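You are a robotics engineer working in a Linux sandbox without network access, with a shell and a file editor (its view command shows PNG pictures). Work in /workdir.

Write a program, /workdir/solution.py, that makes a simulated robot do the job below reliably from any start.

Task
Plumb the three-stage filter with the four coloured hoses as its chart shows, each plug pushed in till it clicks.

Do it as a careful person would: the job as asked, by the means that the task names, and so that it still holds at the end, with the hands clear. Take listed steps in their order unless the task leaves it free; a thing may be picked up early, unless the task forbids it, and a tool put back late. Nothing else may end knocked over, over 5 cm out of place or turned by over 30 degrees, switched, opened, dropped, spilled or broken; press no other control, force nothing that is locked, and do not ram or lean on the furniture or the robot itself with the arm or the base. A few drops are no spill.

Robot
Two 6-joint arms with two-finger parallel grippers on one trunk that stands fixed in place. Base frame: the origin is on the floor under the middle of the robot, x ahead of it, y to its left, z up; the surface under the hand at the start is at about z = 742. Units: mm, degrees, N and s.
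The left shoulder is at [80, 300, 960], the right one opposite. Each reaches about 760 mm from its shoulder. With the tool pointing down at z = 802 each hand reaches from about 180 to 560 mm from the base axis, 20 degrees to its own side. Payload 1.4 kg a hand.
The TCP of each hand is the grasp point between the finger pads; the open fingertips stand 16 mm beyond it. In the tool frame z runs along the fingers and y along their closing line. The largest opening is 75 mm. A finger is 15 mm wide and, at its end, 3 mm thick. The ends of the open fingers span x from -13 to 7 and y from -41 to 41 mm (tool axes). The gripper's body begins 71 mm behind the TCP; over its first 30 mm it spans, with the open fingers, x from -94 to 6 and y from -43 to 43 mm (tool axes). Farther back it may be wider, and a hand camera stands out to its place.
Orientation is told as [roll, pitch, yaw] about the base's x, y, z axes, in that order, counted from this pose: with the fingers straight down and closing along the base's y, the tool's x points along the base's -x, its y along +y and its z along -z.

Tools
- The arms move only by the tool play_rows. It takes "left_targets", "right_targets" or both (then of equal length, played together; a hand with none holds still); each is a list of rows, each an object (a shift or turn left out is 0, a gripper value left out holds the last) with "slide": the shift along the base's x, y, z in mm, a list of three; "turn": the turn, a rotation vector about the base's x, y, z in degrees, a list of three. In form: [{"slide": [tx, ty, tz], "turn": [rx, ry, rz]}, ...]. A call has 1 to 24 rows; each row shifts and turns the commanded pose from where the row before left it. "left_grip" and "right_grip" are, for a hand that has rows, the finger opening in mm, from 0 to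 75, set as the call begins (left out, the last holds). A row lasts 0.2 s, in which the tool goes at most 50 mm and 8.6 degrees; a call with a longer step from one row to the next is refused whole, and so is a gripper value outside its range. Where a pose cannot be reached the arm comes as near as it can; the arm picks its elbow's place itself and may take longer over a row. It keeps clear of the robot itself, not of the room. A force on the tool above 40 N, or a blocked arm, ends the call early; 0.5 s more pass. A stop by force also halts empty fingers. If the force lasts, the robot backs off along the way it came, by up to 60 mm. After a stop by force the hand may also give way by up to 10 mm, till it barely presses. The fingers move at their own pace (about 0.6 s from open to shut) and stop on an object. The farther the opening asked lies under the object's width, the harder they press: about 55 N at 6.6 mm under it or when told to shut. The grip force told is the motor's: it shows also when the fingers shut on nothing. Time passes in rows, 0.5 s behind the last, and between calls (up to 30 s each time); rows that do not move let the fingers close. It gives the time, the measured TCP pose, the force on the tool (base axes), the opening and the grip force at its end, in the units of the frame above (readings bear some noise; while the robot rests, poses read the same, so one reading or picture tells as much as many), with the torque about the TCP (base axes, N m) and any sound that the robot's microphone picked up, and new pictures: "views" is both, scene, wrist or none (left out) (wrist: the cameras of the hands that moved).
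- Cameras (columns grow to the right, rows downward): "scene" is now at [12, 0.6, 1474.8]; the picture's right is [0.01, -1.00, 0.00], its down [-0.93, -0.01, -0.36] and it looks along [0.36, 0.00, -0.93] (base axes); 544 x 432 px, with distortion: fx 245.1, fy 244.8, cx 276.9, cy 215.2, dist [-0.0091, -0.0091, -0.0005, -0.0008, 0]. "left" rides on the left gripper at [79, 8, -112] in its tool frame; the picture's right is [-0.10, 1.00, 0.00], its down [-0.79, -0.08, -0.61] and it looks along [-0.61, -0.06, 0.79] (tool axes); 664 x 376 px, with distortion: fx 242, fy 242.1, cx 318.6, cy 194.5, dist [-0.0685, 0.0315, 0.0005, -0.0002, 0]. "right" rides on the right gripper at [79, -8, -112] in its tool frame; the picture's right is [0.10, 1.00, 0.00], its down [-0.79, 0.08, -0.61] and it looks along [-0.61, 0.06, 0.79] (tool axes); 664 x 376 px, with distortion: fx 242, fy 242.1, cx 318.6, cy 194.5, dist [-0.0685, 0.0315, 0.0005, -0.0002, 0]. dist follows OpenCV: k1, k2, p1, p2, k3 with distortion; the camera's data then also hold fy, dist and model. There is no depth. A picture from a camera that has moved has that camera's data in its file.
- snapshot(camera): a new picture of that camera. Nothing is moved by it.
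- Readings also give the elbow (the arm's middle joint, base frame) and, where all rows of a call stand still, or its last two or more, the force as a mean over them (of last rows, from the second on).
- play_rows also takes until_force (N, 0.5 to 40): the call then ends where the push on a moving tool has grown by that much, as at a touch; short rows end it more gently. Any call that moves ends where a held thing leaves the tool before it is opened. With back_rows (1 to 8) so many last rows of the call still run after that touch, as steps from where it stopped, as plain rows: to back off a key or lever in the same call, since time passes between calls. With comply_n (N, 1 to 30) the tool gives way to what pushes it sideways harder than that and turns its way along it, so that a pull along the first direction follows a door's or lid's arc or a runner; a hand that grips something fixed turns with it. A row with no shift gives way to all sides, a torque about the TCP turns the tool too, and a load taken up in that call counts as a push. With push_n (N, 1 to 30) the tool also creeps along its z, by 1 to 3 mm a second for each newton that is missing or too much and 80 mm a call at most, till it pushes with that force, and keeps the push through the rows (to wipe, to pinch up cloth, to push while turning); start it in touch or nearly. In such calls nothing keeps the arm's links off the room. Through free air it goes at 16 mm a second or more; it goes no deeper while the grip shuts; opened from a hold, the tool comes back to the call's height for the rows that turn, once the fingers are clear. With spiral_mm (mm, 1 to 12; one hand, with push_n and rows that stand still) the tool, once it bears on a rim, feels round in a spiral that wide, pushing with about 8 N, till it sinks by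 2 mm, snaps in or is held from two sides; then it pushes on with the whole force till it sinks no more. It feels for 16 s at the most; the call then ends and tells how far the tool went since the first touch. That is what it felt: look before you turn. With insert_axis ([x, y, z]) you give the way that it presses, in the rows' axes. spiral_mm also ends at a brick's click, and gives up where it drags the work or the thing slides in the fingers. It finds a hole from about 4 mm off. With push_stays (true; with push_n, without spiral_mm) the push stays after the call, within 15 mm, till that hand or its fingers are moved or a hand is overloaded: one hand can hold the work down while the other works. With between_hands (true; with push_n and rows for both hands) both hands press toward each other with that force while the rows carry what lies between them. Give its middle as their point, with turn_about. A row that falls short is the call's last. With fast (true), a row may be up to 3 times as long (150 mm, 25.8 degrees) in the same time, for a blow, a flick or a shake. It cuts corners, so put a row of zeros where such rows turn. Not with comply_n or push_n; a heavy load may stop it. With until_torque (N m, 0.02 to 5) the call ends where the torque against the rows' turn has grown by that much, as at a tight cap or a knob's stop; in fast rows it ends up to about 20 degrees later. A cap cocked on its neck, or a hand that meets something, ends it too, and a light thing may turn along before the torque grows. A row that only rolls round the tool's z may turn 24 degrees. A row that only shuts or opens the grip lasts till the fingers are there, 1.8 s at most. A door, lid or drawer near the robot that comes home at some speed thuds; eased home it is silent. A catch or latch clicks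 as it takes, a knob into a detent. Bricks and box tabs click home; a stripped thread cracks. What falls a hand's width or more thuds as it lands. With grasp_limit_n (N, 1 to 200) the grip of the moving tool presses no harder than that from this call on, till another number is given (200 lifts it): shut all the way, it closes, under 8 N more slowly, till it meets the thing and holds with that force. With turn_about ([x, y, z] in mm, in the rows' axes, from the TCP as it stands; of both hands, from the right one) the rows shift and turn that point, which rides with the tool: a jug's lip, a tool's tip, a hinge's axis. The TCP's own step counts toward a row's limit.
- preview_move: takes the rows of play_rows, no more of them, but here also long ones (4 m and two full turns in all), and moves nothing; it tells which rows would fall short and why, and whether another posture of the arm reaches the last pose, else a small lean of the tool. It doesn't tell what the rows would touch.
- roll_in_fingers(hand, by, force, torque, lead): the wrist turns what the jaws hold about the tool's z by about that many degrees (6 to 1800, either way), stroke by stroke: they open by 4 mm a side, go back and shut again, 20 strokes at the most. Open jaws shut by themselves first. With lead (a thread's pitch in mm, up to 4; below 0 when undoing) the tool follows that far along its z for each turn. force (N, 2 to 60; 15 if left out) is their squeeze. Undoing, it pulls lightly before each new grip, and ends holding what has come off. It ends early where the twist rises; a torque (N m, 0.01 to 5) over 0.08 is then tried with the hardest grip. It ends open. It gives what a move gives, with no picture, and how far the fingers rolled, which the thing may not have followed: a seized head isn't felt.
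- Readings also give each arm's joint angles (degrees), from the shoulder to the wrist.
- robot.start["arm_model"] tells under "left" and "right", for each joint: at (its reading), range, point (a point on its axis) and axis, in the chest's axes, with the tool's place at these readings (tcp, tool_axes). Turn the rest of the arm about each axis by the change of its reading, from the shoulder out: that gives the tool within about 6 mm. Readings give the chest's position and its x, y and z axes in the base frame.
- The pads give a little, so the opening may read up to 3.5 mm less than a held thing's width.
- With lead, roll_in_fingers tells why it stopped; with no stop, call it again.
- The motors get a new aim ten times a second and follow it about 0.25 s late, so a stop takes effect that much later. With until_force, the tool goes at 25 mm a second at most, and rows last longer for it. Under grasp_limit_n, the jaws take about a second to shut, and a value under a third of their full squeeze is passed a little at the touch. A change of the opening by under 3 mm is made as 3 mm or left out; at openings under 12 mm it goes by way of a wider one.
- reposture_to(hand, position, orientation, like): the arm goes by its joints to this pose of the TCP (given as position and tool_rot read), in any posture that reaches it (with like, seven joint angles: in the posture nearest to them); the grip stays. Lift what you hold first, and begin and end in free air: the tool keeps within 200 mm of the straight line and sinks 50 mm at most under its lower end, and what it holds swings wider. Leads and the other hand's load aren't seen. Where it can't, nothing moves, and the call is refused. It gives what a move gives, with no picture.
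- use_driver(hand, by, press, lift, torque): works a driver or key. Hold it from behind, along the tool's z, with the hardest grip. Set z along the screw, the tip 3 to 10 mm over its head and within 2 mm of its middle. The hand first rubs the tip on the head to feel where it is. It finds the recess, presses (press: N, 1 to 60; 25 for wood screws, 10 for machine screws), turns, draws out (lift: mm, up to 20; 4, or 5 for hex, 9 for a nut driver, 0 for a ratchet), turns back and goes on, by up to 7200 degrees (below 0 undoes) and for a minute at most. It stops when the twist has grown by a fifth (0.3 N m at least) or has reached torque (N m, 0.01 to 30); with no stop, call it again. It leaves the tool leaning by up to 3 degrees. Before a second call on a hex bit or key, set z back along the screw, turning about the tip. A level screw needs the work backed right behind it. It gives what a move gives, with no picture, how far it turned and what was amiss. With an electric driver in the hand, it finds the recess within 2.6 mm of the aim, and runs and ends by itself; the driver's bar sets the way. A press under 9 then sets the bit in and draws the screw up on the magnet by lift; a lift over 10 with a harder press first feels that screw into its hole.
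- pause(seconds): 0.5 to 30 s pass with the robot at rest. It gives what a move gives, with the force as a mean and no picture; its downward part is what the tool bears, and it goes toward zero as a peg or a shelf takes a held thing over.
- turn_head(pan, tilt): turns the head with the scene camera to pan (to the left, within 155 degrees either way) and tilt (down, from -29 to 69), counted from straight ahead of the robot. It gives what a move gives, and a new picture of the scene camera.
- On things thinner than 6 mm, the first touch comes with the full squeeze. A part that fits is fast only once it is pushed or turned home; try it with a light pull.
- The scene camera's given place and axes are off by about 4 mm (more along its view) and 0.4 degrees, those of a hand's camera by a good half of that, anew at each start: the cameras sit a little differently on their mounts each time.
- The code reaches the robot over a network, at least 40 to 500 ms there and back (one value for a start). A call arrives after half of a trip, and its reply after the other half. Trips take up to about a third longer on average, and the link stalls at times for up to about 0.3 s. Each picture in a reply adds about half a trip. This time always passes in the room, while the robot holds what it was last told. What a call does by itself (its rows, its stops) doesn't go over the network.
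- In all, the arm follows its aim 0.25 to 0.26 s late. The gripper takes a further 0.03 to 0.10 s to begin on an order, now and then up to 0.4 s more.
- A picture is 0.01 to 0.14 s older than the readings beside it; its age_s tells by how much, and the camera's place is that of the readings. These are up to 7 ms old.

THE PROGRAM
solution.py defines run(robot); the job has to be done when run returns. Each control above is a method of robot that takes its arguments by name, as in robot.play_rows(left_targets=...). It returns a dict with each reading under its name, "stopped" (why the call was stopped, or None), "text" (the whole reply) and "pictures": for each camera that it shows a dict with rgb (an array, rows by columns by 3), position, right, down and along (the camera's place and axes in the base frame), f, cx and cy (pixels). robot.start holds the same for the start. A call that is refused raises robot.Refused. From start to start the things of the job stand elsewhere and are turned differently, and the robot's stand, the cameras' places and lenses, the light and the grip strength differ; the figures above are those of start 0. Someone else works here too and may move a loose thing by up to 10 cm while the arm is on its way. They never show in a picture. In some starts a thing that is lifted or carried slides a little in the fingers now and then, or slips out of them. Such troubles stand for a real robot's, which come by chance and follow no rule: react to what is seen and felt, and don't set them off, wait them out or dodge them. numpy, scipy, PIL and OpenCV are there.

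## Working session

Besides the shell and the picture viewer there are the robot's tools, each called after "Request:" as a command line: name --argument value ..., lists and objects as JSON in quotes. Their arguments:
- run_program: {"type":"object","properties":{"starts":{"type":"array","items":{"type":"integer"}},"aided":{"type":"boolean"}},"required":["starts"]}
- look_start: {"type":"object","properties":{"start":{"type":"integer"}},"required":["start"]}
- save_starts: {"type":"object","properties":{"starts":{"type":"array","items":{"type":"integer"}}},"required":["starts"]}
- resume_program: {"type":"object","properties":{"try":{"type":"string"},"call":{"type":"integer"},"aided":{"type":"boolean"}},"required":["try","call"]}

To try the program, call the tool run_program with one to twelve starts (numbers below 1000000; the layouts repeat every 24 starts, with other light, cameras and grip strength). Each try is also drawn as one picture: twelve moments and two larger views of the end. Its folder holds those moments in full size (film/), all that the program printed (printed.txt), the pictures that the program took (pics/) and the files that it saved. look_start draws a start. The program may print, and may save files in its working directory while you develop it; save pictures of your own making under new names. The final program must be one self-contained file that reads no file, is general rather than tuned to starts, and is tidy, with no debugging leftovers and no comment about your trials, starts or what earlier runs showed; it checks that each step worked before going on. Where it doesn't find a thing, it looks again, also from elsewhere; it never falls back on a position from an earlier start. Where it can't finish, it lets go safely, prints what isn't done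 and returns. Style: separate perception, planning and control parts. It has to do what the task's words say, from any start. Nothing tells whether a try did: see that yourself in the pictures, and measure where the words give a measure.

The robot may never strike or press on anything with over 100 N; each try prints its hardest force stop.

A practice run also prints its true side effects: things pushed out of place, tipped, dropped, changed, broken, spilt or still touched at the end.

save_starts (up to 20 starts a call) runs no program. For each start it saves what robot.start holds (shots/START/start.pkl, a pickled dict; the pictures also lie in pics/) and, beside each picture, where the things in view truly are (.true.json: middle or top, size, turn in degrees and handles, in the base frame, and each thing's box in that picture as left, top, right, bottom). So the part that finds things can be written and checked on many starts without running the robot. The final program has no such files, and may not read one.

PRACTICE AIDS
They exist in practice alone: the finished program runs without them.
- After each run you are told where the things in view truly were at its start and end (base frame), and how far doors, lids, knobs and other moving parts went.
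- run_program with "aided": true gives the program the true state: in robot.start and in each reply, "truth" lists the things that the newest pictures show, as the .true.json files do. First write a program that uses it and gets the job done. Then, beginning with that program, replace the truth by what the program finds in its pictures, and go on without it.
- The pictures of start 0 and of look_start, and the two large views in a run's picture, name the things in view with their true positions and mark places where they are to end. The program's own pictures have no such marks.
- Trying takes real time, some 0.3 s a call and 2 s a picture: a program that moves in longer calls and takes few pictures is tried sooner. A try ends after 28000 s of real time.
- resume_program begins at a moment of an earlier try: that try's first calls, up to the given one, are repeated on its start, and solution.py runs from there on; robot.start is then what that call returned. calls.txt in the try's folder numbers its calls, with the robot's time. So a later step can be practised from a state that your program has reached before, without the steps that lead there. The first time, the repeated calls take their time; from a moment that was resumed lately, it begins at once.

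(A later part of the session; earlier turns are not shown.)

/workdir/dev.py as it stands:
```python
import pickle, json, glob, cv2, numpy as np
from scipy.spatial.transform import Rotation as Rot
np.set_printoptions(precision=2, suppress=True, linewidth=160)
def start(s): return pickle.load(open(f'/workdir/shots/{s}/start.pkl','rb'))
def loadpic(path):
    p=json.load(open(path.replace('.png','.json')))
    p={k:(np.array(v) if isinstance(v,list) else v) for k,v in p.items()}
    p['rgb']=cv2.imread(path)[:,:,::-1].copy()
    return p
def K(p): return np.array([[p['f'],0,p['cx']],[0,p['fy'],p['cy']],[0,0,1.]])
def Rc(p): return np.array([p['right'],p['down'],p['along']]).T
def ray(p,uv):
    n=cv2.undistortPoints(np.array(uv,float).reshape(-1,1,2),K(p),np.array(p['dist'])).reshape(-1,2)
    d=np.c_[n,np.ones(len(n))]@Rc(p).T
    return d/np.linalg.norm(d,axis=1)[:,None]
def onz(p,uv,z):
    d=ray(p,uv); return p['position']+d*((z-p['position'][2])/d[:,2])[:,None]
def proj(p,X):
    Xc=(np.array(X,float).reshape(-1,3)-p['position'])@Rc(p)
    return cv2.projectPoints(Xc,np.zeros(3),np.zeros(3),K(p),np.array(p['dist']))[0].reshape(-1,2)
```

View /workdir/v/a.png

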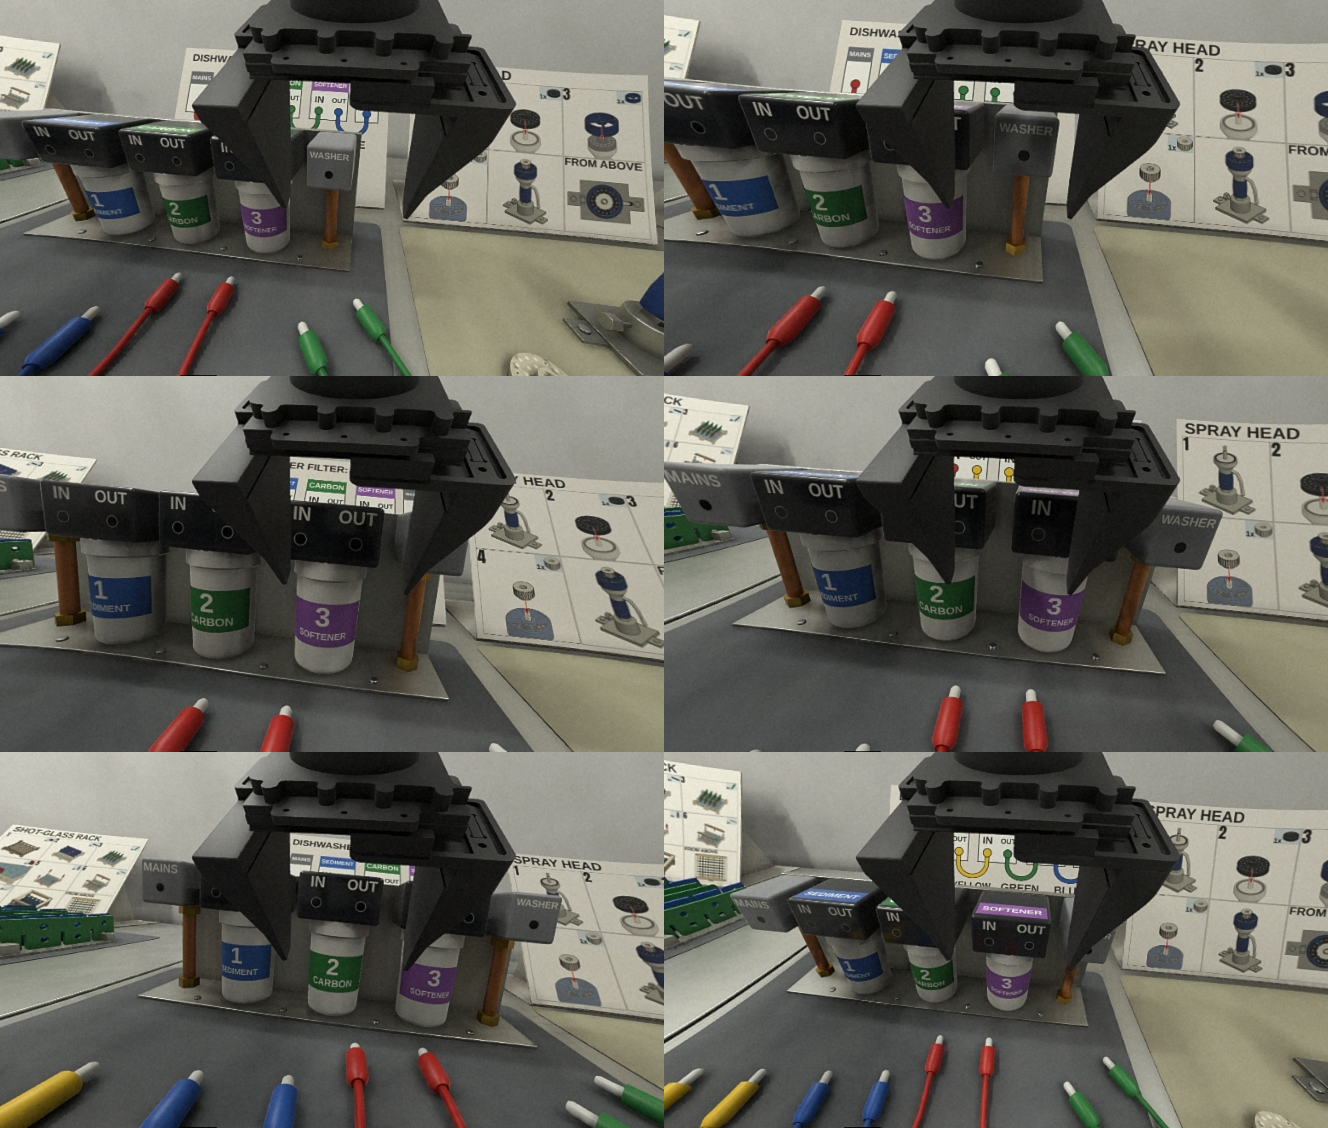

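```bash
cd /workdir; cat > ba1.py <<'EOF'
from dev import *
from scipy.optimize import least_squares
obs={'004_left':dict(P0=(348,168),P3=(507,157),P4=(544,155),P5=(597,153),P6=(635,149),BL=(327,264),BR=(654,231)),
'005_left':dict(P0=(326,146),P3=(539,132),P4=(590,129),BL=(305,275)),
'006_left':dict(P1=(330,147),P2=(390,143),P4=(521,133),P5=(594,128),P6=(643,124),BL=(243,283)),
'008_left':dict(P0=(166,175),P2=(311,162),P3=(391,155),P5=(519,144),P6=(567,140),P7=(643,131),BL=(164,326),BR=(655,267)),
'009_left':dict(P0=(80,171),P1=(170,163),P3=(311,149),P4=(376,142),P6=(514,130),P7=(590,122),BL=(122,298),BR=(572,246)),
'010_left':dict(P0=(135,160),P1=(203,153),P3=(316,141),P4=(363,136),P7=(528,120),BL=(138,287),BR=(547,233),r0=(392,275),r1=(454,262)),
'012_left':dict(P0=(172,171),P3=(319,153),P4=(357,149),BL=(167,279),BR=(523,229),r0=(382,260),r1=(437,250),b0=(268,309),b1=(345,292)),
'017_right':dict(P1=(54,151),P2=(88,153),P3=(140,158),P4=(178,161),P5=(233,166),P7=(328,175),BL=(22,234),BR=(352,270),r0=(178,274),r1=(230,278),g0=(302,323),g1=(356,300)),
'019_right':dict(P2=(34,128),P3=(105,134),P4=(156,138),P5=(226,144),P7=(360,156),BR=(379,282),r0=(158,287),r1=(228,292),g1=(395,322)),
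'020_right':dict(P1=(63,140),P2=(112,145),P3=(178,151),P4=(227,156),P5=(300,163),P6=(356,168),BR=(448,323),r0=(204,324),r1=(287,331)),
'021_right':dict(P0=(42,129),P1=(118,135),P2=(167,140),P5=(377,159),P7=(516,171),BL=(69,248),BR=(501,297),r0=(292,311),r1=(366,314)),
'023_right':dict(P0=(164,135),P1=(218,140),P3=(317,150),P4=(363,154),P6=(469,165),P7=(537,173),BL=(136,244),BR=(538,295),r0=(354,293),r1=(422,297),b0=(196,319),b1=(290,324)),
'024_right':dict(P0=(97,167),P2=(181,175),P3=(232,181),P5=(325,189),P6=(366,193),BL=(123,238),BR=(430,273),r0=(275,285),r1=(324,287),b0=(164,319),b1=(222,319),g0=(402,331),g1=(441,307))}
pics={k:loadpic(f'runs/003_start4/pics/{k}.png') for k in obs}
tip=lambda x,y,a:np.array([x+22*np.cos(np.radians(a)),y+22*np.sin(np.radians(a)),749.5])
C=dict(r0=tip(410,-22,5),r1=tip(414,-82,5),b0=tip(352,80,8),b1=tip(360,21,8),g0=tip(375,-182,34),g1=tip(409,-232,34))
def model(m):
    x,y,z,a,h,pit,end,bx,bw,ex=m
    R=Rot.from_euler('z',a,degrees=True).as_matrix(); o=np.array([x,y,z])
    ys=[end,pit+h,pit-h,h,-h,-pit+h,-pit-h,-end]
    X={f'P{i}':o+R@[ex*(i in(0,7)),v,0] for i,v in enumerate(ys)}
    X['BL']=o+R@[bx,bw,743.5-z]; X['BR']=o+R@[bx,-bw,743.5-z]; X.update(C); return X
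def posed(k,d):
    p=dict(pics[k]); R=Rot.from_rotvec(d[3:],degrees=True).as_matrix()@Rc(p)
    p['right'],p['down'],p['along']=R.T; p['position']=p['position']+d[:3]; return p
def res(x):
    X=model(x[:10]); r=[]
    for j,k in enumerate(obs):
        d=x[10+6*j:16+6*j]; p=posed(k,d)
        for n,uv in obs[k].items(): r+=list((proj(p,X[n])[0]-[663-uv[0],375-uv[1]])/(0.6 if n[0]=='P' else 1.2))
        r+=list(d[:3]/10)+list(d[3:]/4)
    return np.array(r)
s=least_squares(res,np.r_[[460,-10,870,0,22,108,195,5,220,0],np.zeros(6*len(obs))],loss='soft_l1')
print(s.x[:10]); print(np.sqrt(np.mean(s.fun**2)))
for k,d in zip(obs,s.x[10:].reshape(-1,6)): print(k,d)
pickle.dump((s.x[:10],{k:posed(k,d) for k,d in zip(obs,s.x[10:].reshape(-1,6))}),open('ba1.pkl','wb'))
x,y,z,a=s.x[:4]; R=Rot.from_euler('z',a,degrees=True).as_matrix()
Y,Z=np.meshgrid(np.arange(230,-230,-1/3),np.arange(40,-30,-1/3))
W=np.array([x,y,z])+np.c_[0*Y.ravel(),Y.ravel(),Z.ravel()]@R.T
out=[]
for j,k in enumerate(obs):
    if k in ['009_left','019_right','020_right','021_right','023_right']:
        p=posed(k,s.x[10+6*j:16+6*j]); uv=proj(p,W).reshape(*Y.shape,2).astype(np.float32)
        out.append(cv2.remap(p['rgb'][:,:,::-1],uv,None,cv2.INTER_CUBIC))
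cv2.imwrite('v/a.png',np.clip((np.vstack(out)/255.)**.7*330,0,255))
EOF
python3 ba1.py
```

```text
[474.12   8.75 868.16  -0.34  21.85 104.99 189.41   1.46 219.11  -0.45]
0.9967506998019866
004_left [ 2.52  7.22  0.91 -0.44  2.66  0.08]
005_left [-1.44  6.97 -0.61  0.1   1.8   0.29]
006_left [ 3.05 11.39  3.31  0.49  3.36 -0.83]
008_left [-0.78  9.99 -2.25  1.23  2.13 -0.05]
009_left [ 0.83  9.69 -1.04  1.52  2.12  0.19]
010_left [ 1.2  13.32 -3.83  1.84  1.85 -0.17]
012_left [ 2.54 14.33 -9.97  2.04  0.52 -0.08]
017_right [-11.19   0.85  -0.47  -0.68  -0.9   -0.64]
019_right [-7.02 -0.74  4.46 -0.78  0.4  -0.46]
020_right [-8.47 -1.83  2.18 -1.09  0.57 -0.58]
021_right [-7.94 -0.18  1.85 -1.28 -0.21 -0.79]
023_right [-8.32 -2.51 -6.98 -1.46 -1.64 -0.3 ]
024_right [-3.5  -1.02  2.87 -0.85  0.26  0.2 ][ WARN:0@12.380] global loadsave.cpp:1063 imwrite_ Unsupported depth image for selected encoder is fallbacked to CV_8U.
```

View /workdir/v/a.png

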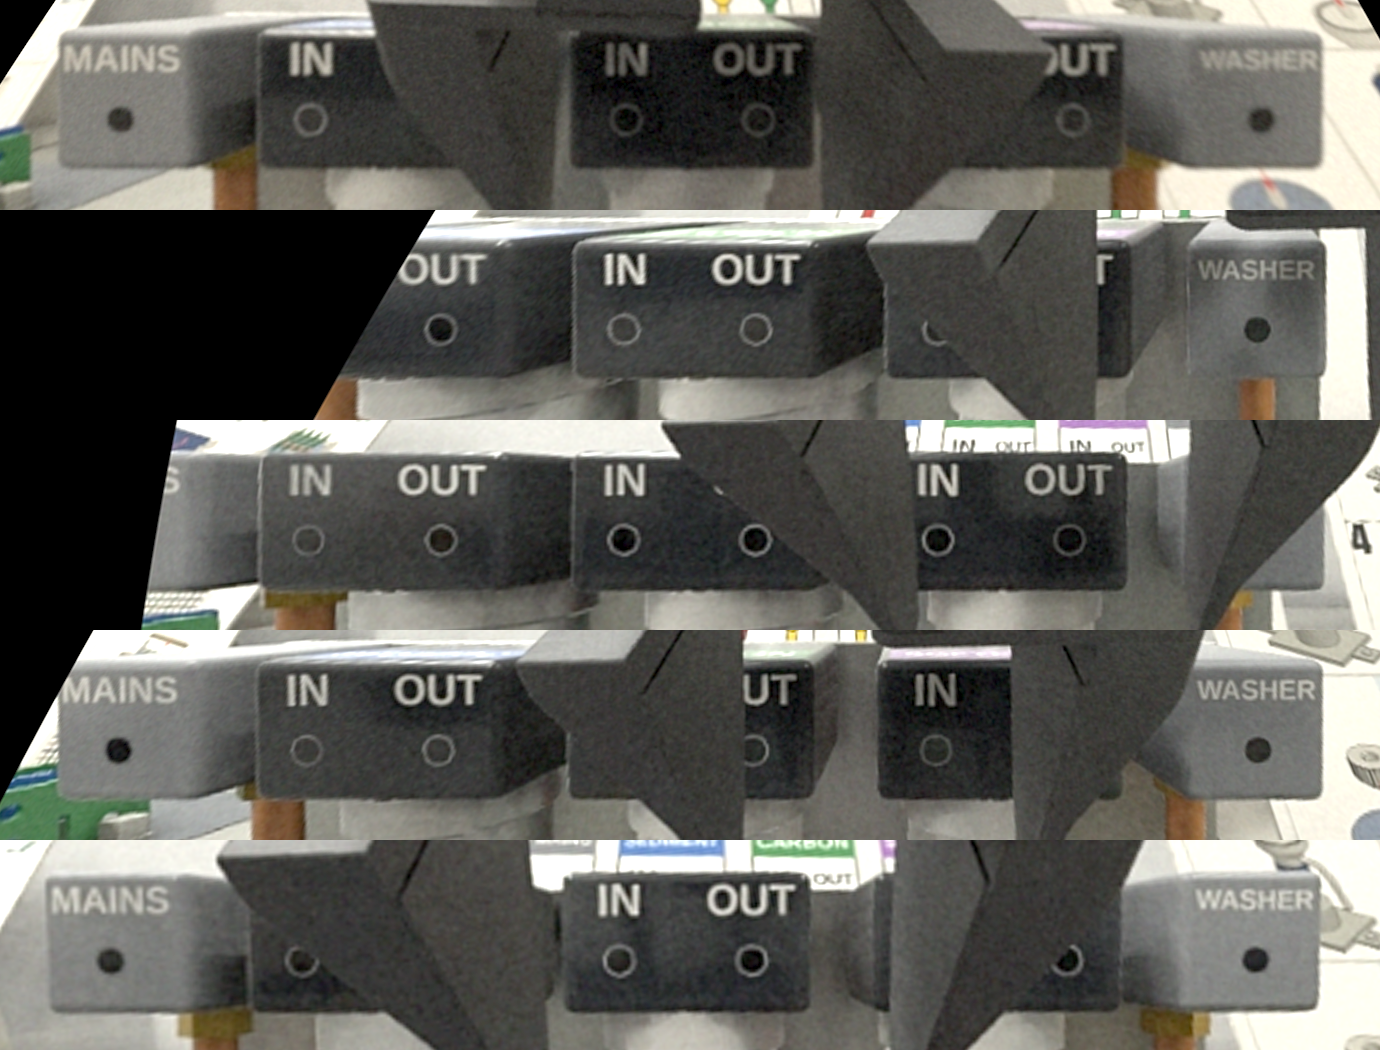

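```bash
cd /workdir; cat > exp_base.py <<'EOF'
import numpy as np, pickle, time
from scipy.spatial.transform import Rotation as Rot
np.set_printoptions(precision=1, suppress=True, linewidth=160)
R0=np.diag([-1.,1,-1])
def rot(rpy): return Rot.from_euler('xyz',rpy,degrees=True).as_matrix()@R0
class Arm:
    def __init__(s,robot,side):
        s.robot=robot; s.side=side; s.r=robot.start
    @property
    def pos(s): return np.array(s.r[s.side+'_position'])
    @property
    def R(s): return rot(s.r[s.side+'_tool_rot'])
    def rows(s,rows,grip=None,tag='',**k):
        if grip is not None: k[s.side+'_grip']=grip
        s.r=r=s.robot.play_rows(**{s.side+'_targets':rows},**k)
        g=lambda n:r[s.side+'_'+n]
        extra={a:b for a,b in r.items() if not a.startswith(('left','right','chest','head')) and a not in('t','text','pictures','truth','stopped')}
        print(tag,r['t'],s.pos,g('tool_rot'),'F',g('force'),'gap',g('finger_gap'),g('finger_force'),r['stopped'] or '',extra or '')
        return r
    def by(s,d,w=(0,0,0),step=25,**k):
        d=np.array(d,float); w=np.array(w,float)
        n=int(max(1,np.ceil(np.linalg.norm(d)/step),np.ceil(np.linalg.norm(w)/6)))
        return s.rows([{'slide':list(d/n),'turn':list(w/n)}]*n,**k)
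    def go(s,p,rpy,**k):
        return s.by(np.array(p)-s.pos,Rot.from_matrix(rot(rpy)@s.R.T).as_rotvec(degrees=True),**k)
def plugs(r,col): return [t for t in r.get('truth',[]) if t['name']==col+' hose plug']
EOF
cat exp_base.py - > solution.py <<'EOF'
def run(robot):
    L=Arm(robot,'left'); R=Arm(robot,'right')
    R.go([330,-330,930],[0,-30,0])
    L.go([330,250,900],[0,-35,0],grip=45)
    O=np.array([474.1,8.75,868.2])
    for k,py in enumerate([83,22]):
        r=robot.snapshot(camera='scene')
        P=[t for t in plugs(r,'yellow') if t['centre'][2]<800]; print(P)
        t=max(P,key=lambda t:t['centre'][1]); a=t['yaw']-90
        a=(a+90)%180-90
        d=np.array([np.cos(np.radians(a)),np.sin(np.radians(a)),0]); c=np.array(t['centre'])
        g=c-d*21+[0,-6,0]
        L.go(g+[0,0,70],[0,-35,a],views='wrist',grip=45)
        L.go(g+[0,0,30],[0,-35,a],views='wrist')
        L.by([0,0,-35],step=4,until_force=6,views='wrist',tag='touch')
        L.by([0,0,3],views='wrist')
        L.rows([{}],grip=0,views='both',tag='shut')
        r=L.by([0,0,60],views='both'); print(plugs(r,'yellow'))
        port=O+[0,py,0]
        r=L.go(port+[-75,0,9],[0,-35,0],views='both')
        for gap in [25,10,4]:
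            t=min(plugs(r,'yellow'),key=lambda t:np.linalg.norm(t['centre']-L.pos)); print(t)
            e=port-[22.5+gap,0,0]-t['centre']
            r=L.by(e,views='wrist')
        print(plugs(r,'yellow'))
        r=L.rows([{}]*5,push_n=25,spiral_mm=5,insert_axis=[1,0,0],views='both',tag='spiral'); print(r['text']); print(plugs(r,'yellow'))
        r=L.rows([{}],grip=35,views='both'); print(plugs(r,'yellow'))
        r=L.by([-30,0,50],views='both'); print(plugs(r,'yellow'))
        L.go([330,280,920],[0,-35,0],grip=45)
EOF
```

```text
(no output)
```

Request:
run_program --starts '[4]' --aided true

```text
start 4: the program ran to its end; ended at 77 s after 32 calls; force stops 0; side effects: none; picture: runs/004_start4/film.png
truly, at the start (base frame, mm): red hose middle [316.0, -59.0, 746.0]; red hose plug middle [410.0, -22.0, 749.0], turned 95.0 degrees; red hose plug middle [414.0, -82.0, 749.0], turned 95.0 degrees; yellow hose middle [248.0, 174.0, 746.0]; yellow hose plug middle [343.0, 210.0, 749.0], turned 93.0 degrees; yellow hose plug middle [346.0, 150.0, 749.0], turned 93.0 degrees; green hose middle [312.0, -261.0, 746.0]; green hose plug middle [375.0, -182.0, 749.0], turned 124.0 degrees; green hose plug middle [409.0, -232.0, 749.0], turned 124.0 degrees; blue hose middle [261.0, 37.0, 746.0]; blue hose plug middle [352.0, 80.0, 749.0], turned 98.0 degrees; blue hose plug middle [360.0, 21.0, 749.0], turned 98.0 degrees; scaled disc middle [365.0, -375.0, 750.0], turned -90.0 degrees; knurled nut middle [425.0, -505.0, 890.0], turned -90.0 degrees; spray guard middle [425.0, -505.0, 872.0], turned -90.0 degrees; black disc middle [425.0, -505.0, 868.0], turned -90.0 degrees
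truly, at the end (base frame, mm): red hose middle [316.0, -59.0, 746.0]; red hose plug middle [410.0, -22.0, 749.0], turned 95.0 degrees; red hose plug middle [414.0, -82.0, 749.0], turned 95.0 degrees; yellow hose middle [360.0, 15.0, 829.0]; yellow hose plug middle [461.0, 33.0, 870.0], turned 88.0 degrees; yellow hose plug middle [440.0, 4.0, 756.0], turned 83.0 degrees; green hose middle [312.0, -261.0, 746.0]; green hose plug middle [375.0, -182.0, 749.0], turned 124.0 degrees; green hose plug middle [409.0, -232.0, 749.0], turned 124.0 degrees; blue hose middle [261.0, 37.0, 746.0]; blue hose plug middle [352.0, 80.0, 750.0], turned 98.0 degrees; blue hose plug middle [360.0, 21.0, 750.0], turned 98.0 degrees; scaled disc middle [365.0, -375.0, 750.0], turned -90.0 degrees; knurled nut middle [425.0, -505.0, 890.0], turned -90.0 degrees; spray guard middle [425.0, -505.0, 872.0], turned -90.0 degrees; black disc middle [425.0, -505.0, 868.0], turned -90.0 degrees
[-0.2, -35.6, 0.7] F [-3.3, 3.2, -2.0] gap 14.5 54.4  
[{'name': 'yellow hose plug', 'centre': [450.0, 30.0, 869.0], 'size': [16.0, 16.0, 45.0], 'yaw': 91.0, 'tilt': 91, 'foot_top_z': [860.0, 879.0]}, {'name': 'yellow hose plug', 'centre': [428.0, 11.0, 756.0], 'size': [16.0, 16.0, 45.0], 'yaw': 92.0, 'tilt': 58, 'foot_top_z': [734.0, 777.0]}]
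spiral 70.6 [448.6  28.2 885.9] [3.9, -24.2, -4.7] F [-12.9, 2.5, 3.7] gap 14.5 54.1  {'the left tool went since the first touch': [6.4, 1.3, 0.7]}
t: 70.6
left_position: [448.6, 28.2, 885.9]
left_tool_rot: [3.9, -24.2, -4.7]
left_force: [-12.9, 2.5, 3.7]
left_mean force: [-13.42, 3.71, 3.73]
left_moment: [0.04, -0.07, 0.05]
left_finger_gap: 14.5
left_finger_force: 54.1
left_joint angles: [38.0, 38.4, 0.0, 74.8, 48.2, 106.3, 31.4]
left_elbow: [204.9, 187.2, 1167.2]
right_position: [331.4, -329.4, 928.2]
right_tool_rot: [-0.2, -29.7, 0.2]
right_force: [1.0, 0.3, -0.5]
right_mean force: [0.1, 0.06, 0.09]
right_moment: [-0.02, 0.01, 0.01]
right_finger_gap: 75.1
right_finger_force: 0.0
right_joint angles: [-7.2, -16.2, 0.0, 132.5, 34.3, 86.6, -6.5]
right_elbow: [7.0, -293.0, 1212.9]
left joints allow a turn about the tool's z of: [150.0, -80.0]
the left tool went since the first touch: [6.4, 1.3, 0.7]
chest position: [-0.2, -0.0, 960.0]
chest axes: [[1.0, 0.0, 0.0004], [0.0, 1.0, 0.0], [-0.0004, 0.0, 1.0]]
head pan, tilt: [0.9, 62.4]
[{'name': 'yellow hose plug', 'centre': [461.0, 33.0, 870.0], 'size': [16.0, 16.0, 45.0], 'yaw': 87.0, 'tilt': 88, 'foot_top_z': [860.0, 880.0]}, {'name': 'yellow hose plug', 'centre': [437.0, 6.0, 756.0], 'size': [16.0, 16.0, 45.0], 'yaw': 83.0, 'tilt': 57, 'foot_top_z': [735.0, 778.0]}]
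 72.1 [456.6  20.7 887.9] [2.3, -26.5, -3.7] F [-13.8, 1.4, 2.1] gap 35.4 0.1  
[{'name': 'yellow hose plug', 'centre': [461.0, 33.0, 870.0], 'size': [16.0, 16.0, 45.0], 'yaw': 88.0, 'tilt': 90, 'foot_top_z': [861.0, 879.0]}, {'name': 'yellow hose plug', 'centre': [440.0, 4.0, 756.0], 'size': [16.0, 16.0, 45.0], 'yaw': 83.0, 'tilt': 59, 'foot_top_z': [734.0, 777.0]}]
 73.7 [470.6  26.1 941.9] [1.1, -34.7, 0.0] F [-1.3, 0.4, -1.2] gap 35.4 0.0  
[{'name': 'yellow hose plug', 'centre': [461.0, 33.0, 870.0], 'size': [16.0, 16.0, 45.0], 'yaw': 88.0, 'tilt': 90, 'foot_top_z': [861.0, 879.0]}, {'name': 'yellow hose plug', 'centre': [440.0, 4.0, 756.0], 'size': [16.0, 16.0, 45.0], 'yaw': 83.0, 'tilt': 59, 'foot_top_z': [734.0, 777.0]}]
 77.2 [341.1 275.1 929.9] [-1.7, -37.3, 1.8] F [2.6, -1.2, 0.4] gap 45.5 0.0
```

```bash
cd /workdir; grep -v "^\(left_\|right_\|chest\|head\)" runs/004_start4/printed.txt | sed "s/'name': 'yellow hose plug', //g; s/'size': \[16.0, 16.0, 45.0\], //g; s/, 'foot_top_z': [^}]*//g" | head -50; ls runs/004_start4/pics/*.png | xargs -n1 basename | tr '\n' ' '
```

```text
 1.7 [ 331.4 -328.7  928.6] [-0.2, -29.7, 0.2] F [2.7, 1.1, 0.7] gap 75.1 0.0  
 3.7 [328.6 251.3 900.7] [0.1, -34.1, -0.2] F [0.4, 1.4, -0.5] gap 44.9 0.0  
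[{'centre': [343.0, 210.0, 749.0], 'yaw': 93.0, 'tilt': 90}, {'centre': [346.0, 150.0, 749.0], 'yaw': 93.0, 'tilt': 90}]
 5.8 [324.9 203.4 821.9] [-0.4, -36.0, 3.4] F [-2.4, 2.3, 2.1] gap 44.9 0.1  
 7.1 [323.6 202.2 778.2] [0.3, -35.1, 3.0] F [0.2, -0.3, 2.0] gap 44.9 0.1  
touch 9.2 [321.7 201.3 764.2] [0.3, -35.2, 3.0] F [-0.3, 0.0, 1.4] gap 44.9 0.1 stopped in row 6 (left hand): the force on the tool changed by as much as was asked; the commanded pose now lies on the row's line, as far along as the tool got {'stopped in row 6 (left hand)': "the force on the tool changed by as much as was asked; the commanded pose now lies on the row's line, as far along as the tool got"}
 10.4 [320.8 202.2 765.9] [0.5, -34.9, 2.9] F [0.8, 0.0, -2.4] gap 44.9 0.0  
shut 11.9 [320.5 201.5 766.1] [0.2, -34.8, 3.0] F [1.9, 0.5, 0.1] gap 14.5 54.0  
 13.6 [319.1 202.8 823.1] [0.5, -34.5, 2.8] F [0.0, 0.2, -3.0] gap 14.5 54.2  
[{'centre': [341.0, 210.0, 806.0], 'yaw': 93.0, 'tilt': 90}, {'centre': [347.0, 146.0, 750.0], 'yaw': 89.0, 'tilt': 89}]
 15.9 [401.6  89.1 880.2] [-0.1, -35.1, 0.1] F [-3.2, 2.8, -1.2] gap 14.5 54.6  
{'centre': [425.0, 98.0, 863.0], 'yaw': 90.0, 'tilt': 90}
 17.2 [403.6  84.  884.6] [-0.2, -35.1, 0.1] F [-2.2, 1.2, -1.0] gap 14.5 54.6  
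{'centre': [427.0, 93.0, 867.0], 'yaw': 90.0, 'tilt': 90}
 18.3 [416.2  80.1 886.6] [-0.3, -35.3, 0.2] F [-5.4, 4.1, -0.8] gap 14.5 54.2  
{'centre': [438.0, 87.0, 869.0], 'yaw': 90.0, 'tilt': 91}
 19.5 [423.4  87.7 883.5] [0.2, -34.9, 0.1] F [-1.9, 1.5, 0.6] gap 14.5 53.4  
[{'centre': [445.0, 94.0, 866.0], 'yaw': 90.0, 'tilt': 90}, {'centre': [425.0, 91.0, 755.0], 'yaw': 95.0, 'tilt': 62}]
spiral 37.4 [449.7  88.5 875.3] [2.0, -22.7, -4.1] F [-11.0, 0.5, 0.5] gap 14.2 54.4  {'the left tool went since the first touch': [15.1, -1.1, -0.5]}
t: 37.4
left joints allow a turn about the tool's z of: [140.0, -90.0]
the left tool went since the first touch: [15.1, -1.1, -0.5]
[{'centre': [464.0, 92.0, 852.0], 'yaw': 85.0, 'tilt': 65}, {'centre': [435.0, 79.0, 758.0], 'yaw': 78.0, 'tilt': 52}]
 38.9 [450.7  81.6 877. ] [1.1, -23.2, -4.3] F [-11.2, -1.6, 2.2] gap 35.1 0.0  
[{'centre': [440.0, 119.0, 750.0], 'yaw': 89.0, 'tilt': 90}, {'centre': [439.0, 70.0, 750.0], 'yaw': 95.0, 'tilt': 89}]
 40.6 [468.8  88.9 941. ] [0.9, -32.9, -0.8] F [-4.9, 2.4, -2.0] gap 35.4 0.1  
[{'centre': [440.0, 119.0, 750.0], 'yaw': 89.0, 'tilt': 90}, {'centre': [439.0, 70.0, 750.0], 'yaw': 95.0, 'tilt': 89}]
 43.8 [341.1 275.5 929.4] [-1.0, -37.1, 1.1] F [4.5, -1.1, 1.4] gap 45.2 0.1  
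[{'centre': [440.0, 119.0, 750.0], 'yaw': 89.0, 'tilt': 90}, {'centre': [439.0, 70.0, 750.0], 'yaw': 95.0, 'tilt': 89}]
 46.8 [415.  118.2 819.4] [-0.4, -35.0, -0.9] F [0.1, 0.5, 0.5] gap 45.2 0.0  
 48.1 [421.7 111.7 784.1] [-0.6, -35.4, -0.8] F [0.8, 0.7, 1.9] gap 45.2 0.0  
touch 50.4 [421.1 110.7 764.7] [0.0, -35.2, -1.3] F [-0.8, 0.1, 1.4] gap 45.5 0.1 stopped in row 7 (left hand): the force on the tool changed by as much as was asked; the commanded pose now lies on the row's line, as far along as the tool got {'stopped in row 7 (left hand)': "the force on the tool changed by as much as was asked; the commanded pose now lies on the row's line, as far along as the tool got"}
 51.6 [420.8 110.4 765. ] [0.0, -35.2, -1.3] F [0.3, -0.1, -0.3] gap 45.2 0.1  
shut 52.9 [420.9 110.6 765. ] [0.0, -35.2, -1.3] F [1.2, 0.1, 0.1] gap 14.5 54.3  
 54.5 [418.7 111.1 822.9] [0.4, -34.6, -1.6] F [1.2, -0.1, -3.2] gap 14.5 54.0  
[{'centre': [437.0, 119.0, 807.0], 'yaw': 89.0, 'tilt': 90}, {'centre': [440.0, 67.0, 750.0], 'yaw': 90.0, 'tilt': 84}]
 56.4 [400.4  30.5 880.4] [-0.3, -35.4, 0.5] F [-2.9, 4.0, -0.7] gap 14.5 53.8  
{'centre': [420.0, 40.0, 864.0], 'yaw': 91.0, 'tilt': 91}
 57.6 [405.3  22.7 885.4] [-0.2, -35.3, 0.4] F [-4.0, 5.5, -0.5] gap 14.5 54.4  
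{'centre': [425.0, 33.0, 869.0], 'yaw': 91.0, 'tilt': 91}
 58.8 [420.5  18.2 883.8] [-0.3, -35.5, 0.5] F [-2.5, 2.1, -0.4] gap 14.5 54.2  
{'centre': [439.0, 27.0, 867.0], 'yaw': 91.0, 'tilt': 91}
 59.9 [431.2  21.9 885.9] [-0.2, -35.6, 0.7] F [-3.3, 3.2, -2.0] gap 14.5 54.4  
[{'centre': [450.0, 30.0, 869.0], 'yaw': 91.0, 'tilt': 91}, {'centre': [428.0, 11.0, 756.0], 'yaw': 92.0, 'tilt': 58}]
spiral 70.6 [448.6  28.2 885.9] [3.9, -24.2, -4.7] F [-12.9, 2.5, 3.7] gap 14.5 54.1  {'the left tool went since the first touch': [6.4, 1.3, 0.7]}
t: 70.6
left joints allow a turn about the tool's z of: [150.0, -80.0]
the left tool went since the first touch: [6.4, 1.3, 0.7]
[{'centre': [461.0, 33.0, 870.0], 'yaw': 87.0, 'tilt': 88}, {'centre': [437.0, 6.0, 756.0], 'yaw': 83.0, 'tilt': 57}]
 72.1 [456.6  20.7 887.9] [2.3, -26.5, -3.7] F [-13.8, 1.4, 2.1] gap 35.4 0.1  
000_left.png 000_right.png 000_scene.png 003_scene.png 004_left.png 005_left.png 006_left.png 008_left.png 009_left.png 009_scene.png 010_left.png 010_scene.png 011_left.png 011_scene.png 012_left.png 013_left.png 014_left.png 015_left.png 015_scene.png 016_left.png 016_scene.png 017_left.png 017_scene.png 019_scene.png 020_left.png 021_left.png 022_left.png 024_left.png 025_left.png 025_scene.png 026_left.png 026_scene.png 027_left.png 027_scene.png 028_left.png 029_left.png 030_left.png 031_left.png 031_scene.png 032_left.png 032_scene.png 033_left.png 033_scene.png 
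```

View /workdir/runs/004_start4/film.png

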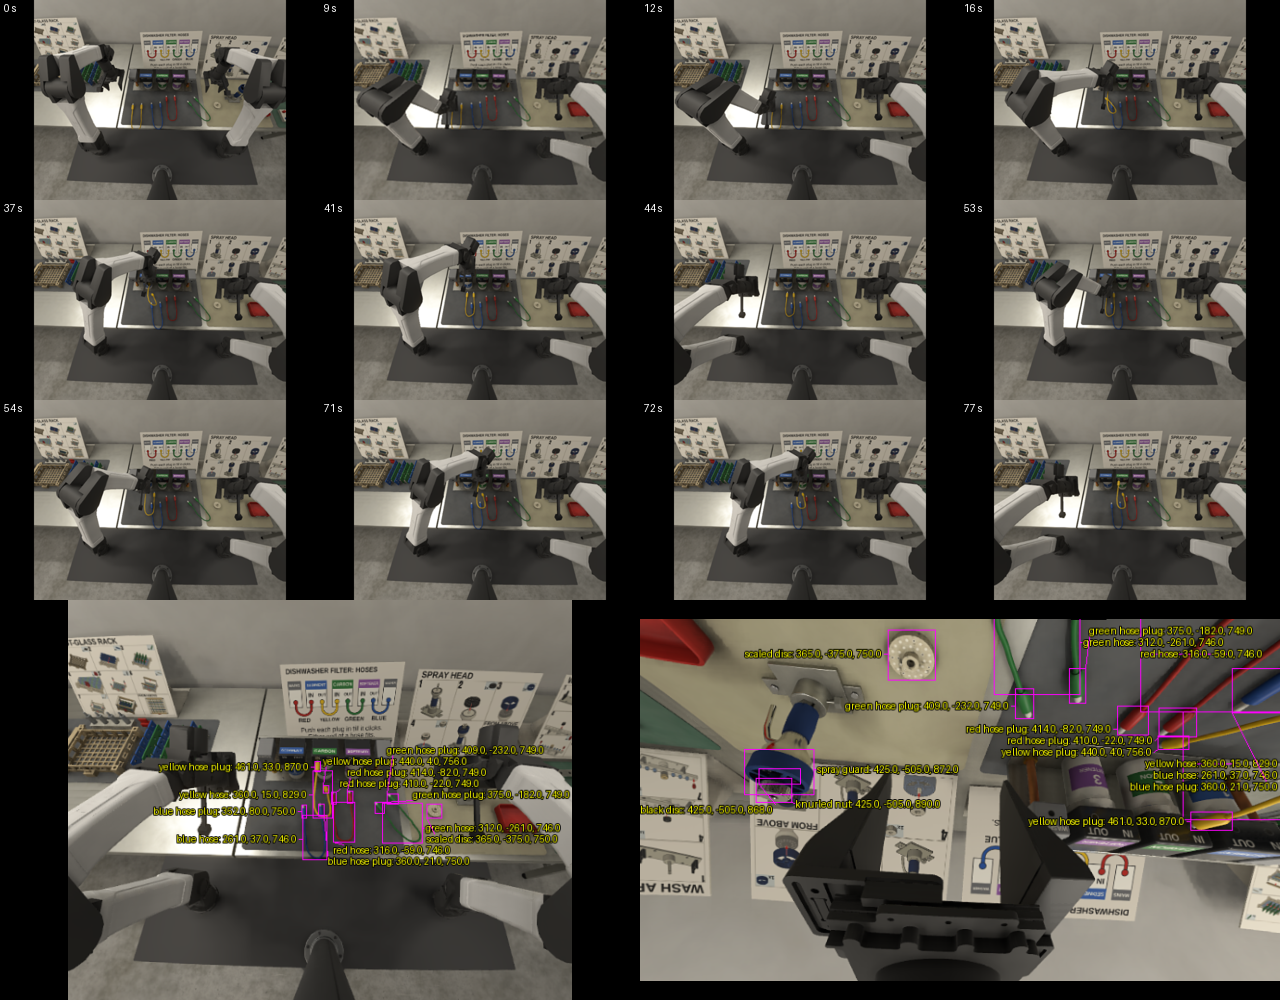

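```bash
cd /workdir; cat > mos.py <<'EOF'
import sys,cv2,numpy as np,glob
d=sys.argv[1]; out=[]
for n in sys.argv[2:]:
    f=glob.glob(f'{d}/pics/{int(n.rstrip("lrs")):03d}_{n[-1] if n[-1] in "lrs" else "[lr]"}*.png')[0]
    a=cv2.imread(f)
    a=a[::-1,::-1].copy() if 'scene' not in f else cv2.resize(a[70:258,106:438],(664,376),interpolation=cv2.INTER_CUBIC)
    cv2.putText(a,n,(5,370),0,.7,(0,255,255),2); out.append(a)
if len(out)%2: out.append(out[0]*0)
cv2.imwrite('/workdir/v/a.png',np.vstack([np.hstack(out[i:i+2]) for i in range(0,len(out),2)]))
EOF
python3 mos.py runs/004_start4 5 9 11 14 15 31 32 33
```

```text
(no output)
```

View /workdir/v/a.png

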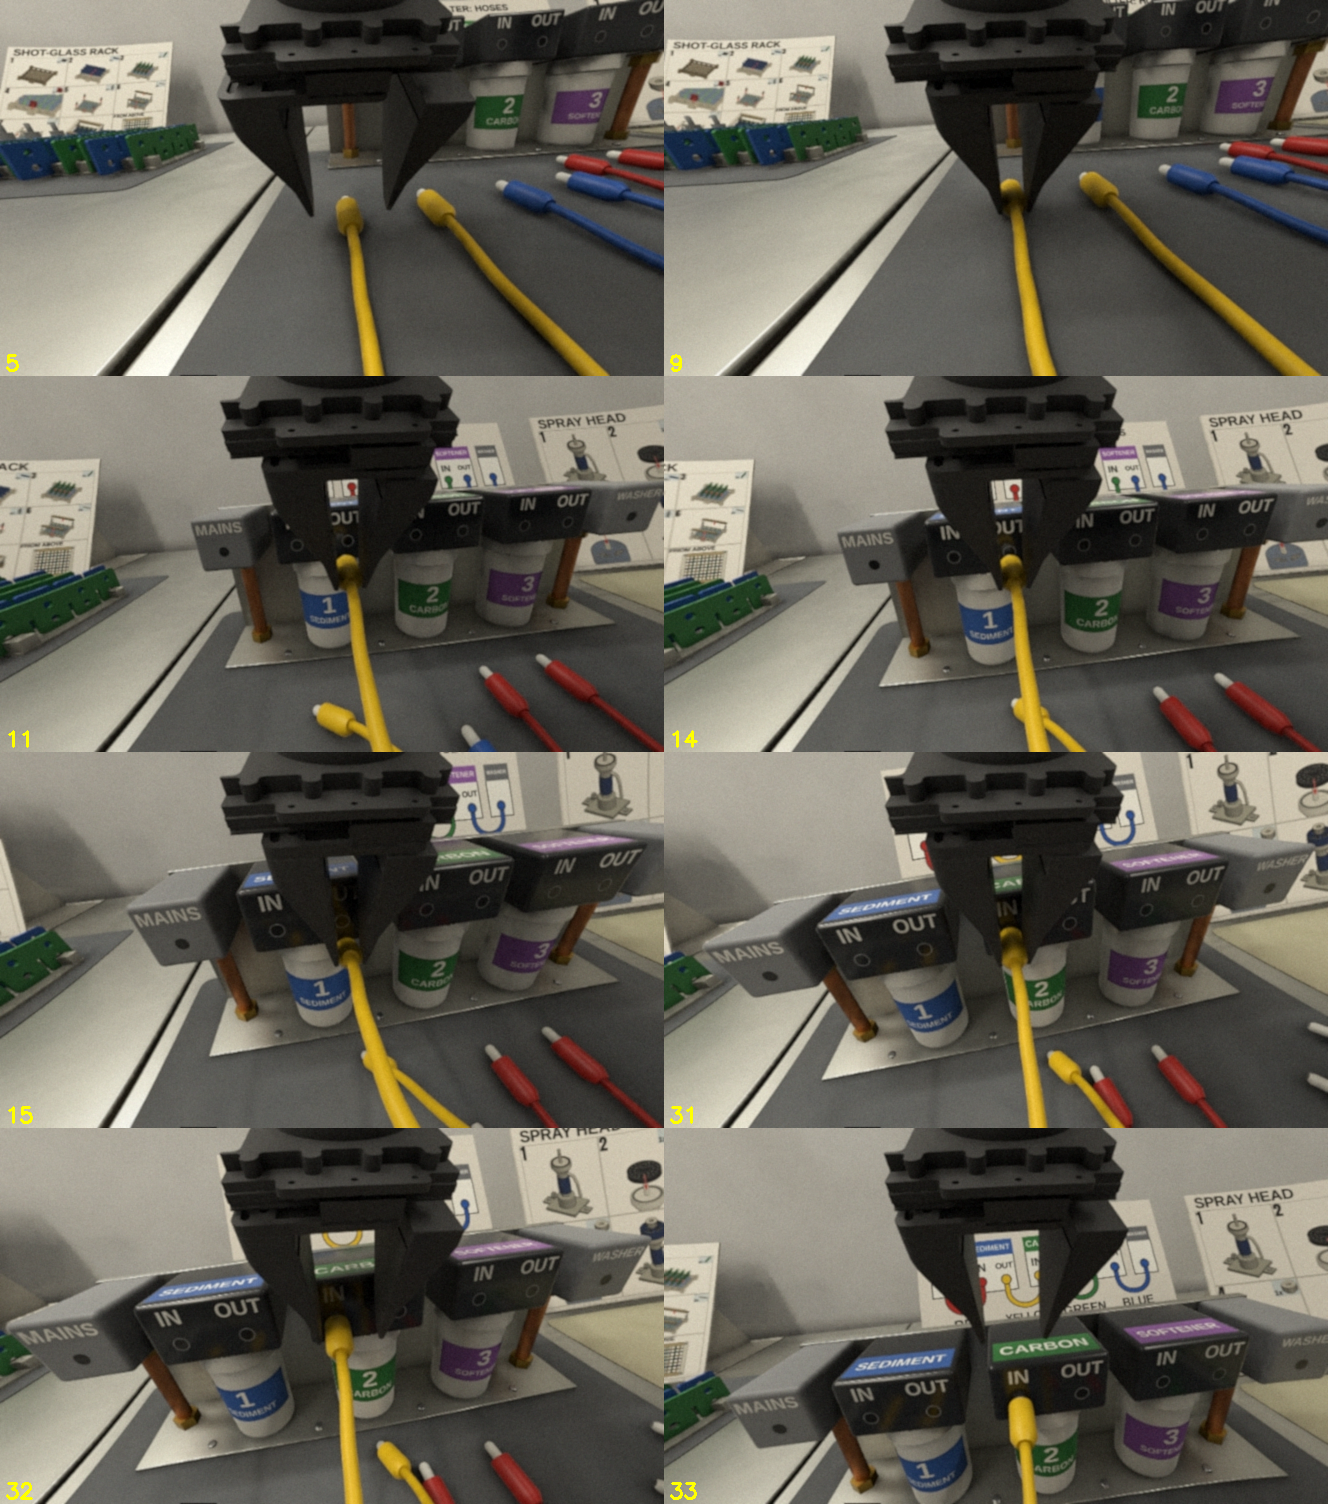

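```bash
cd /workdir; cat runs/004_start4/calls.txt | sed -n 26,33p; cat > kin.py <<'EOF'
class Kin:
    def __init__(s,m,chest=(0,0,960)):
        s.idx=[i for i,r in enumerate(m['range']) if r[1]>r[0]]
        s.at=np.array(m['at'])[s.idx]; s.pt=np.array(m['point'])[s.idx]+chest; s.ax=np.array(m['axis'])[s.idx]
        s.ax/=np.linalg.norm(s.ax,axis=1)[:,None]
        s.tcp=np.array(m['tcp'])+chest; s.R=Rot.from_matrix(np.array(m['tool_axes']).T).as_matrix(); s.rng=np.array(m['range'])[s.idx]
    def fk(s,q):
        R=np.eye(3); t=np.zeros(3); A=[];P=[]
        for a,p,d in zip(s.ax,s.pt,np.array(q)-s.at):
            A.append(R@a); P.append(R@p+t)
            M=Rot.from_rotvec(a*d,degrees=True).as_matrix()
            t=t+R@(p-M@p); R=R@M
        p=R@s.tcp+t; A=np.array(A); P=np.array(P)
        return p,R@s.R,np.vstack([np.cross(A,p-P).T,A.T])
    def ik(s,p,R,q):
        q=np.array(q,float)
        for _ in range(30):
            a,b,J=s.fk(q); e=np.r_[p-a,Rot.from_matrix(R@b.T).as_rotvec()]
            q+=np.clip(np.degrees(np.linalg.solve(J,e)),-15,15)
        return q
EOF
python3 - <<'EOF'
from dev import *
exec(open('kin.py').read())
R0=np.diag([-1.,1,-1])
def rot(rpy): return Rot.from_euler('xyz',rpy,degrees=True).as_matrix()@R0
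k=Kin(start(4)['arm_model']['left'])
q=np.array([38.0, 38.4, 74.8, 48.2, 106.3, 31.4]); p,R,J=k.fk(q)
print(p,Rot.from_matrix(R@R0).as_euler('xyz',degrees=True))
J[:3]/=1000
tau=J.T@np.array([13.42,-3.71,-3.73,-.04,.07,-.05]); print(tau)
qc=k.ik(np.array([500.6,26.1,891.9]),rot([1,-35,0]),q); print(qc-q, tau/np.radians(qc-q))
EOF
cat exp_base.py kin.py - > solution.py <<'EOF'
def run(robot):
    L=Arm(robot,'left'); R=Arm(robot,'right')
    k=Kin(robot.start['arm_model']['left'])
    R.go([330,-330,930],[0,-30,0])
    log=[]
    cp=L.pos.copy(); cR=L.R.copy()
    def to(p,Rm,**kw):
        nonlocal cp,cR
        r=L.by(p-cp,Rot.from_matrix(Rm@cR.T).as_rotvec(degrees=True),**kw); cp=np.array(p,float); cR=Rm
        q=np.array(r['left_joint angles'])[k.idx]; qc=k.ik(cp,cR,q)
        log.append((q,qc,r['left_force'],r['left_moment'],r['stopped'])); print('    ',qc-q)
    to(np.array([380,200,900.]),rot([0,-35,0]),grip=0)
    to(np.array([430,100,880.]),rot([0,-35,0]))
    for s in [1,1,1,1,1,1,1,-1,-1,-1,-1,-1,-1,-1]: to(cp+[0,s,0],cR,tag='y')
    for s in [1,1,1,1,1,1,1,-1,-1,-1,-1,-1,-1,-1]: to(cp+[0,0,s],cR,tag='z')
    to(np.array([440,100,880.]),rot([0,-35,0]))
    to(np.array([452,100,880.]),rot([0,-35,0]),views='wrist')
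    q0=k.ik(cp,cR,log[-1][0]); J=k.fk(q0)[2]; J[:3]/=1000
    K=np.array([80,80,80,10,10,10.])
    for F in [3,6,9,12,15,18,21,24,27,30,20,10,0]:
        p,Rm,_=k.fk(q0+np.degrees(J.T@[F,0,0,0,0,0]/K))
        to(p,Rm,tag=f'F{F}',views='wrist' if F in(12,24) else 'none')
    to(np.array([420,100,880.]),rot([0,-35,0]))
    pickle.dump(log,open('log.pkl','wb'))
EOF
```

```text
26 57.6 s play_rows
27 58.8 s play_rows
28 59.9 s play_rows
29 70.6 s play_rows
30 72.1 s play_rows
31 73.7 s play_rows
32 77.2 s play_rows
[448.55  27.83 886.11] [  3.83 -24.26  -4.73]
[-2.16  0.77 -2.5  -2.9   0.61  0.11]
[ -2.01   0.94   0.17 -11.5    4.25  -0.47] [  61.51   47.08 -855.65   14.43    8.23  -13.12]
```

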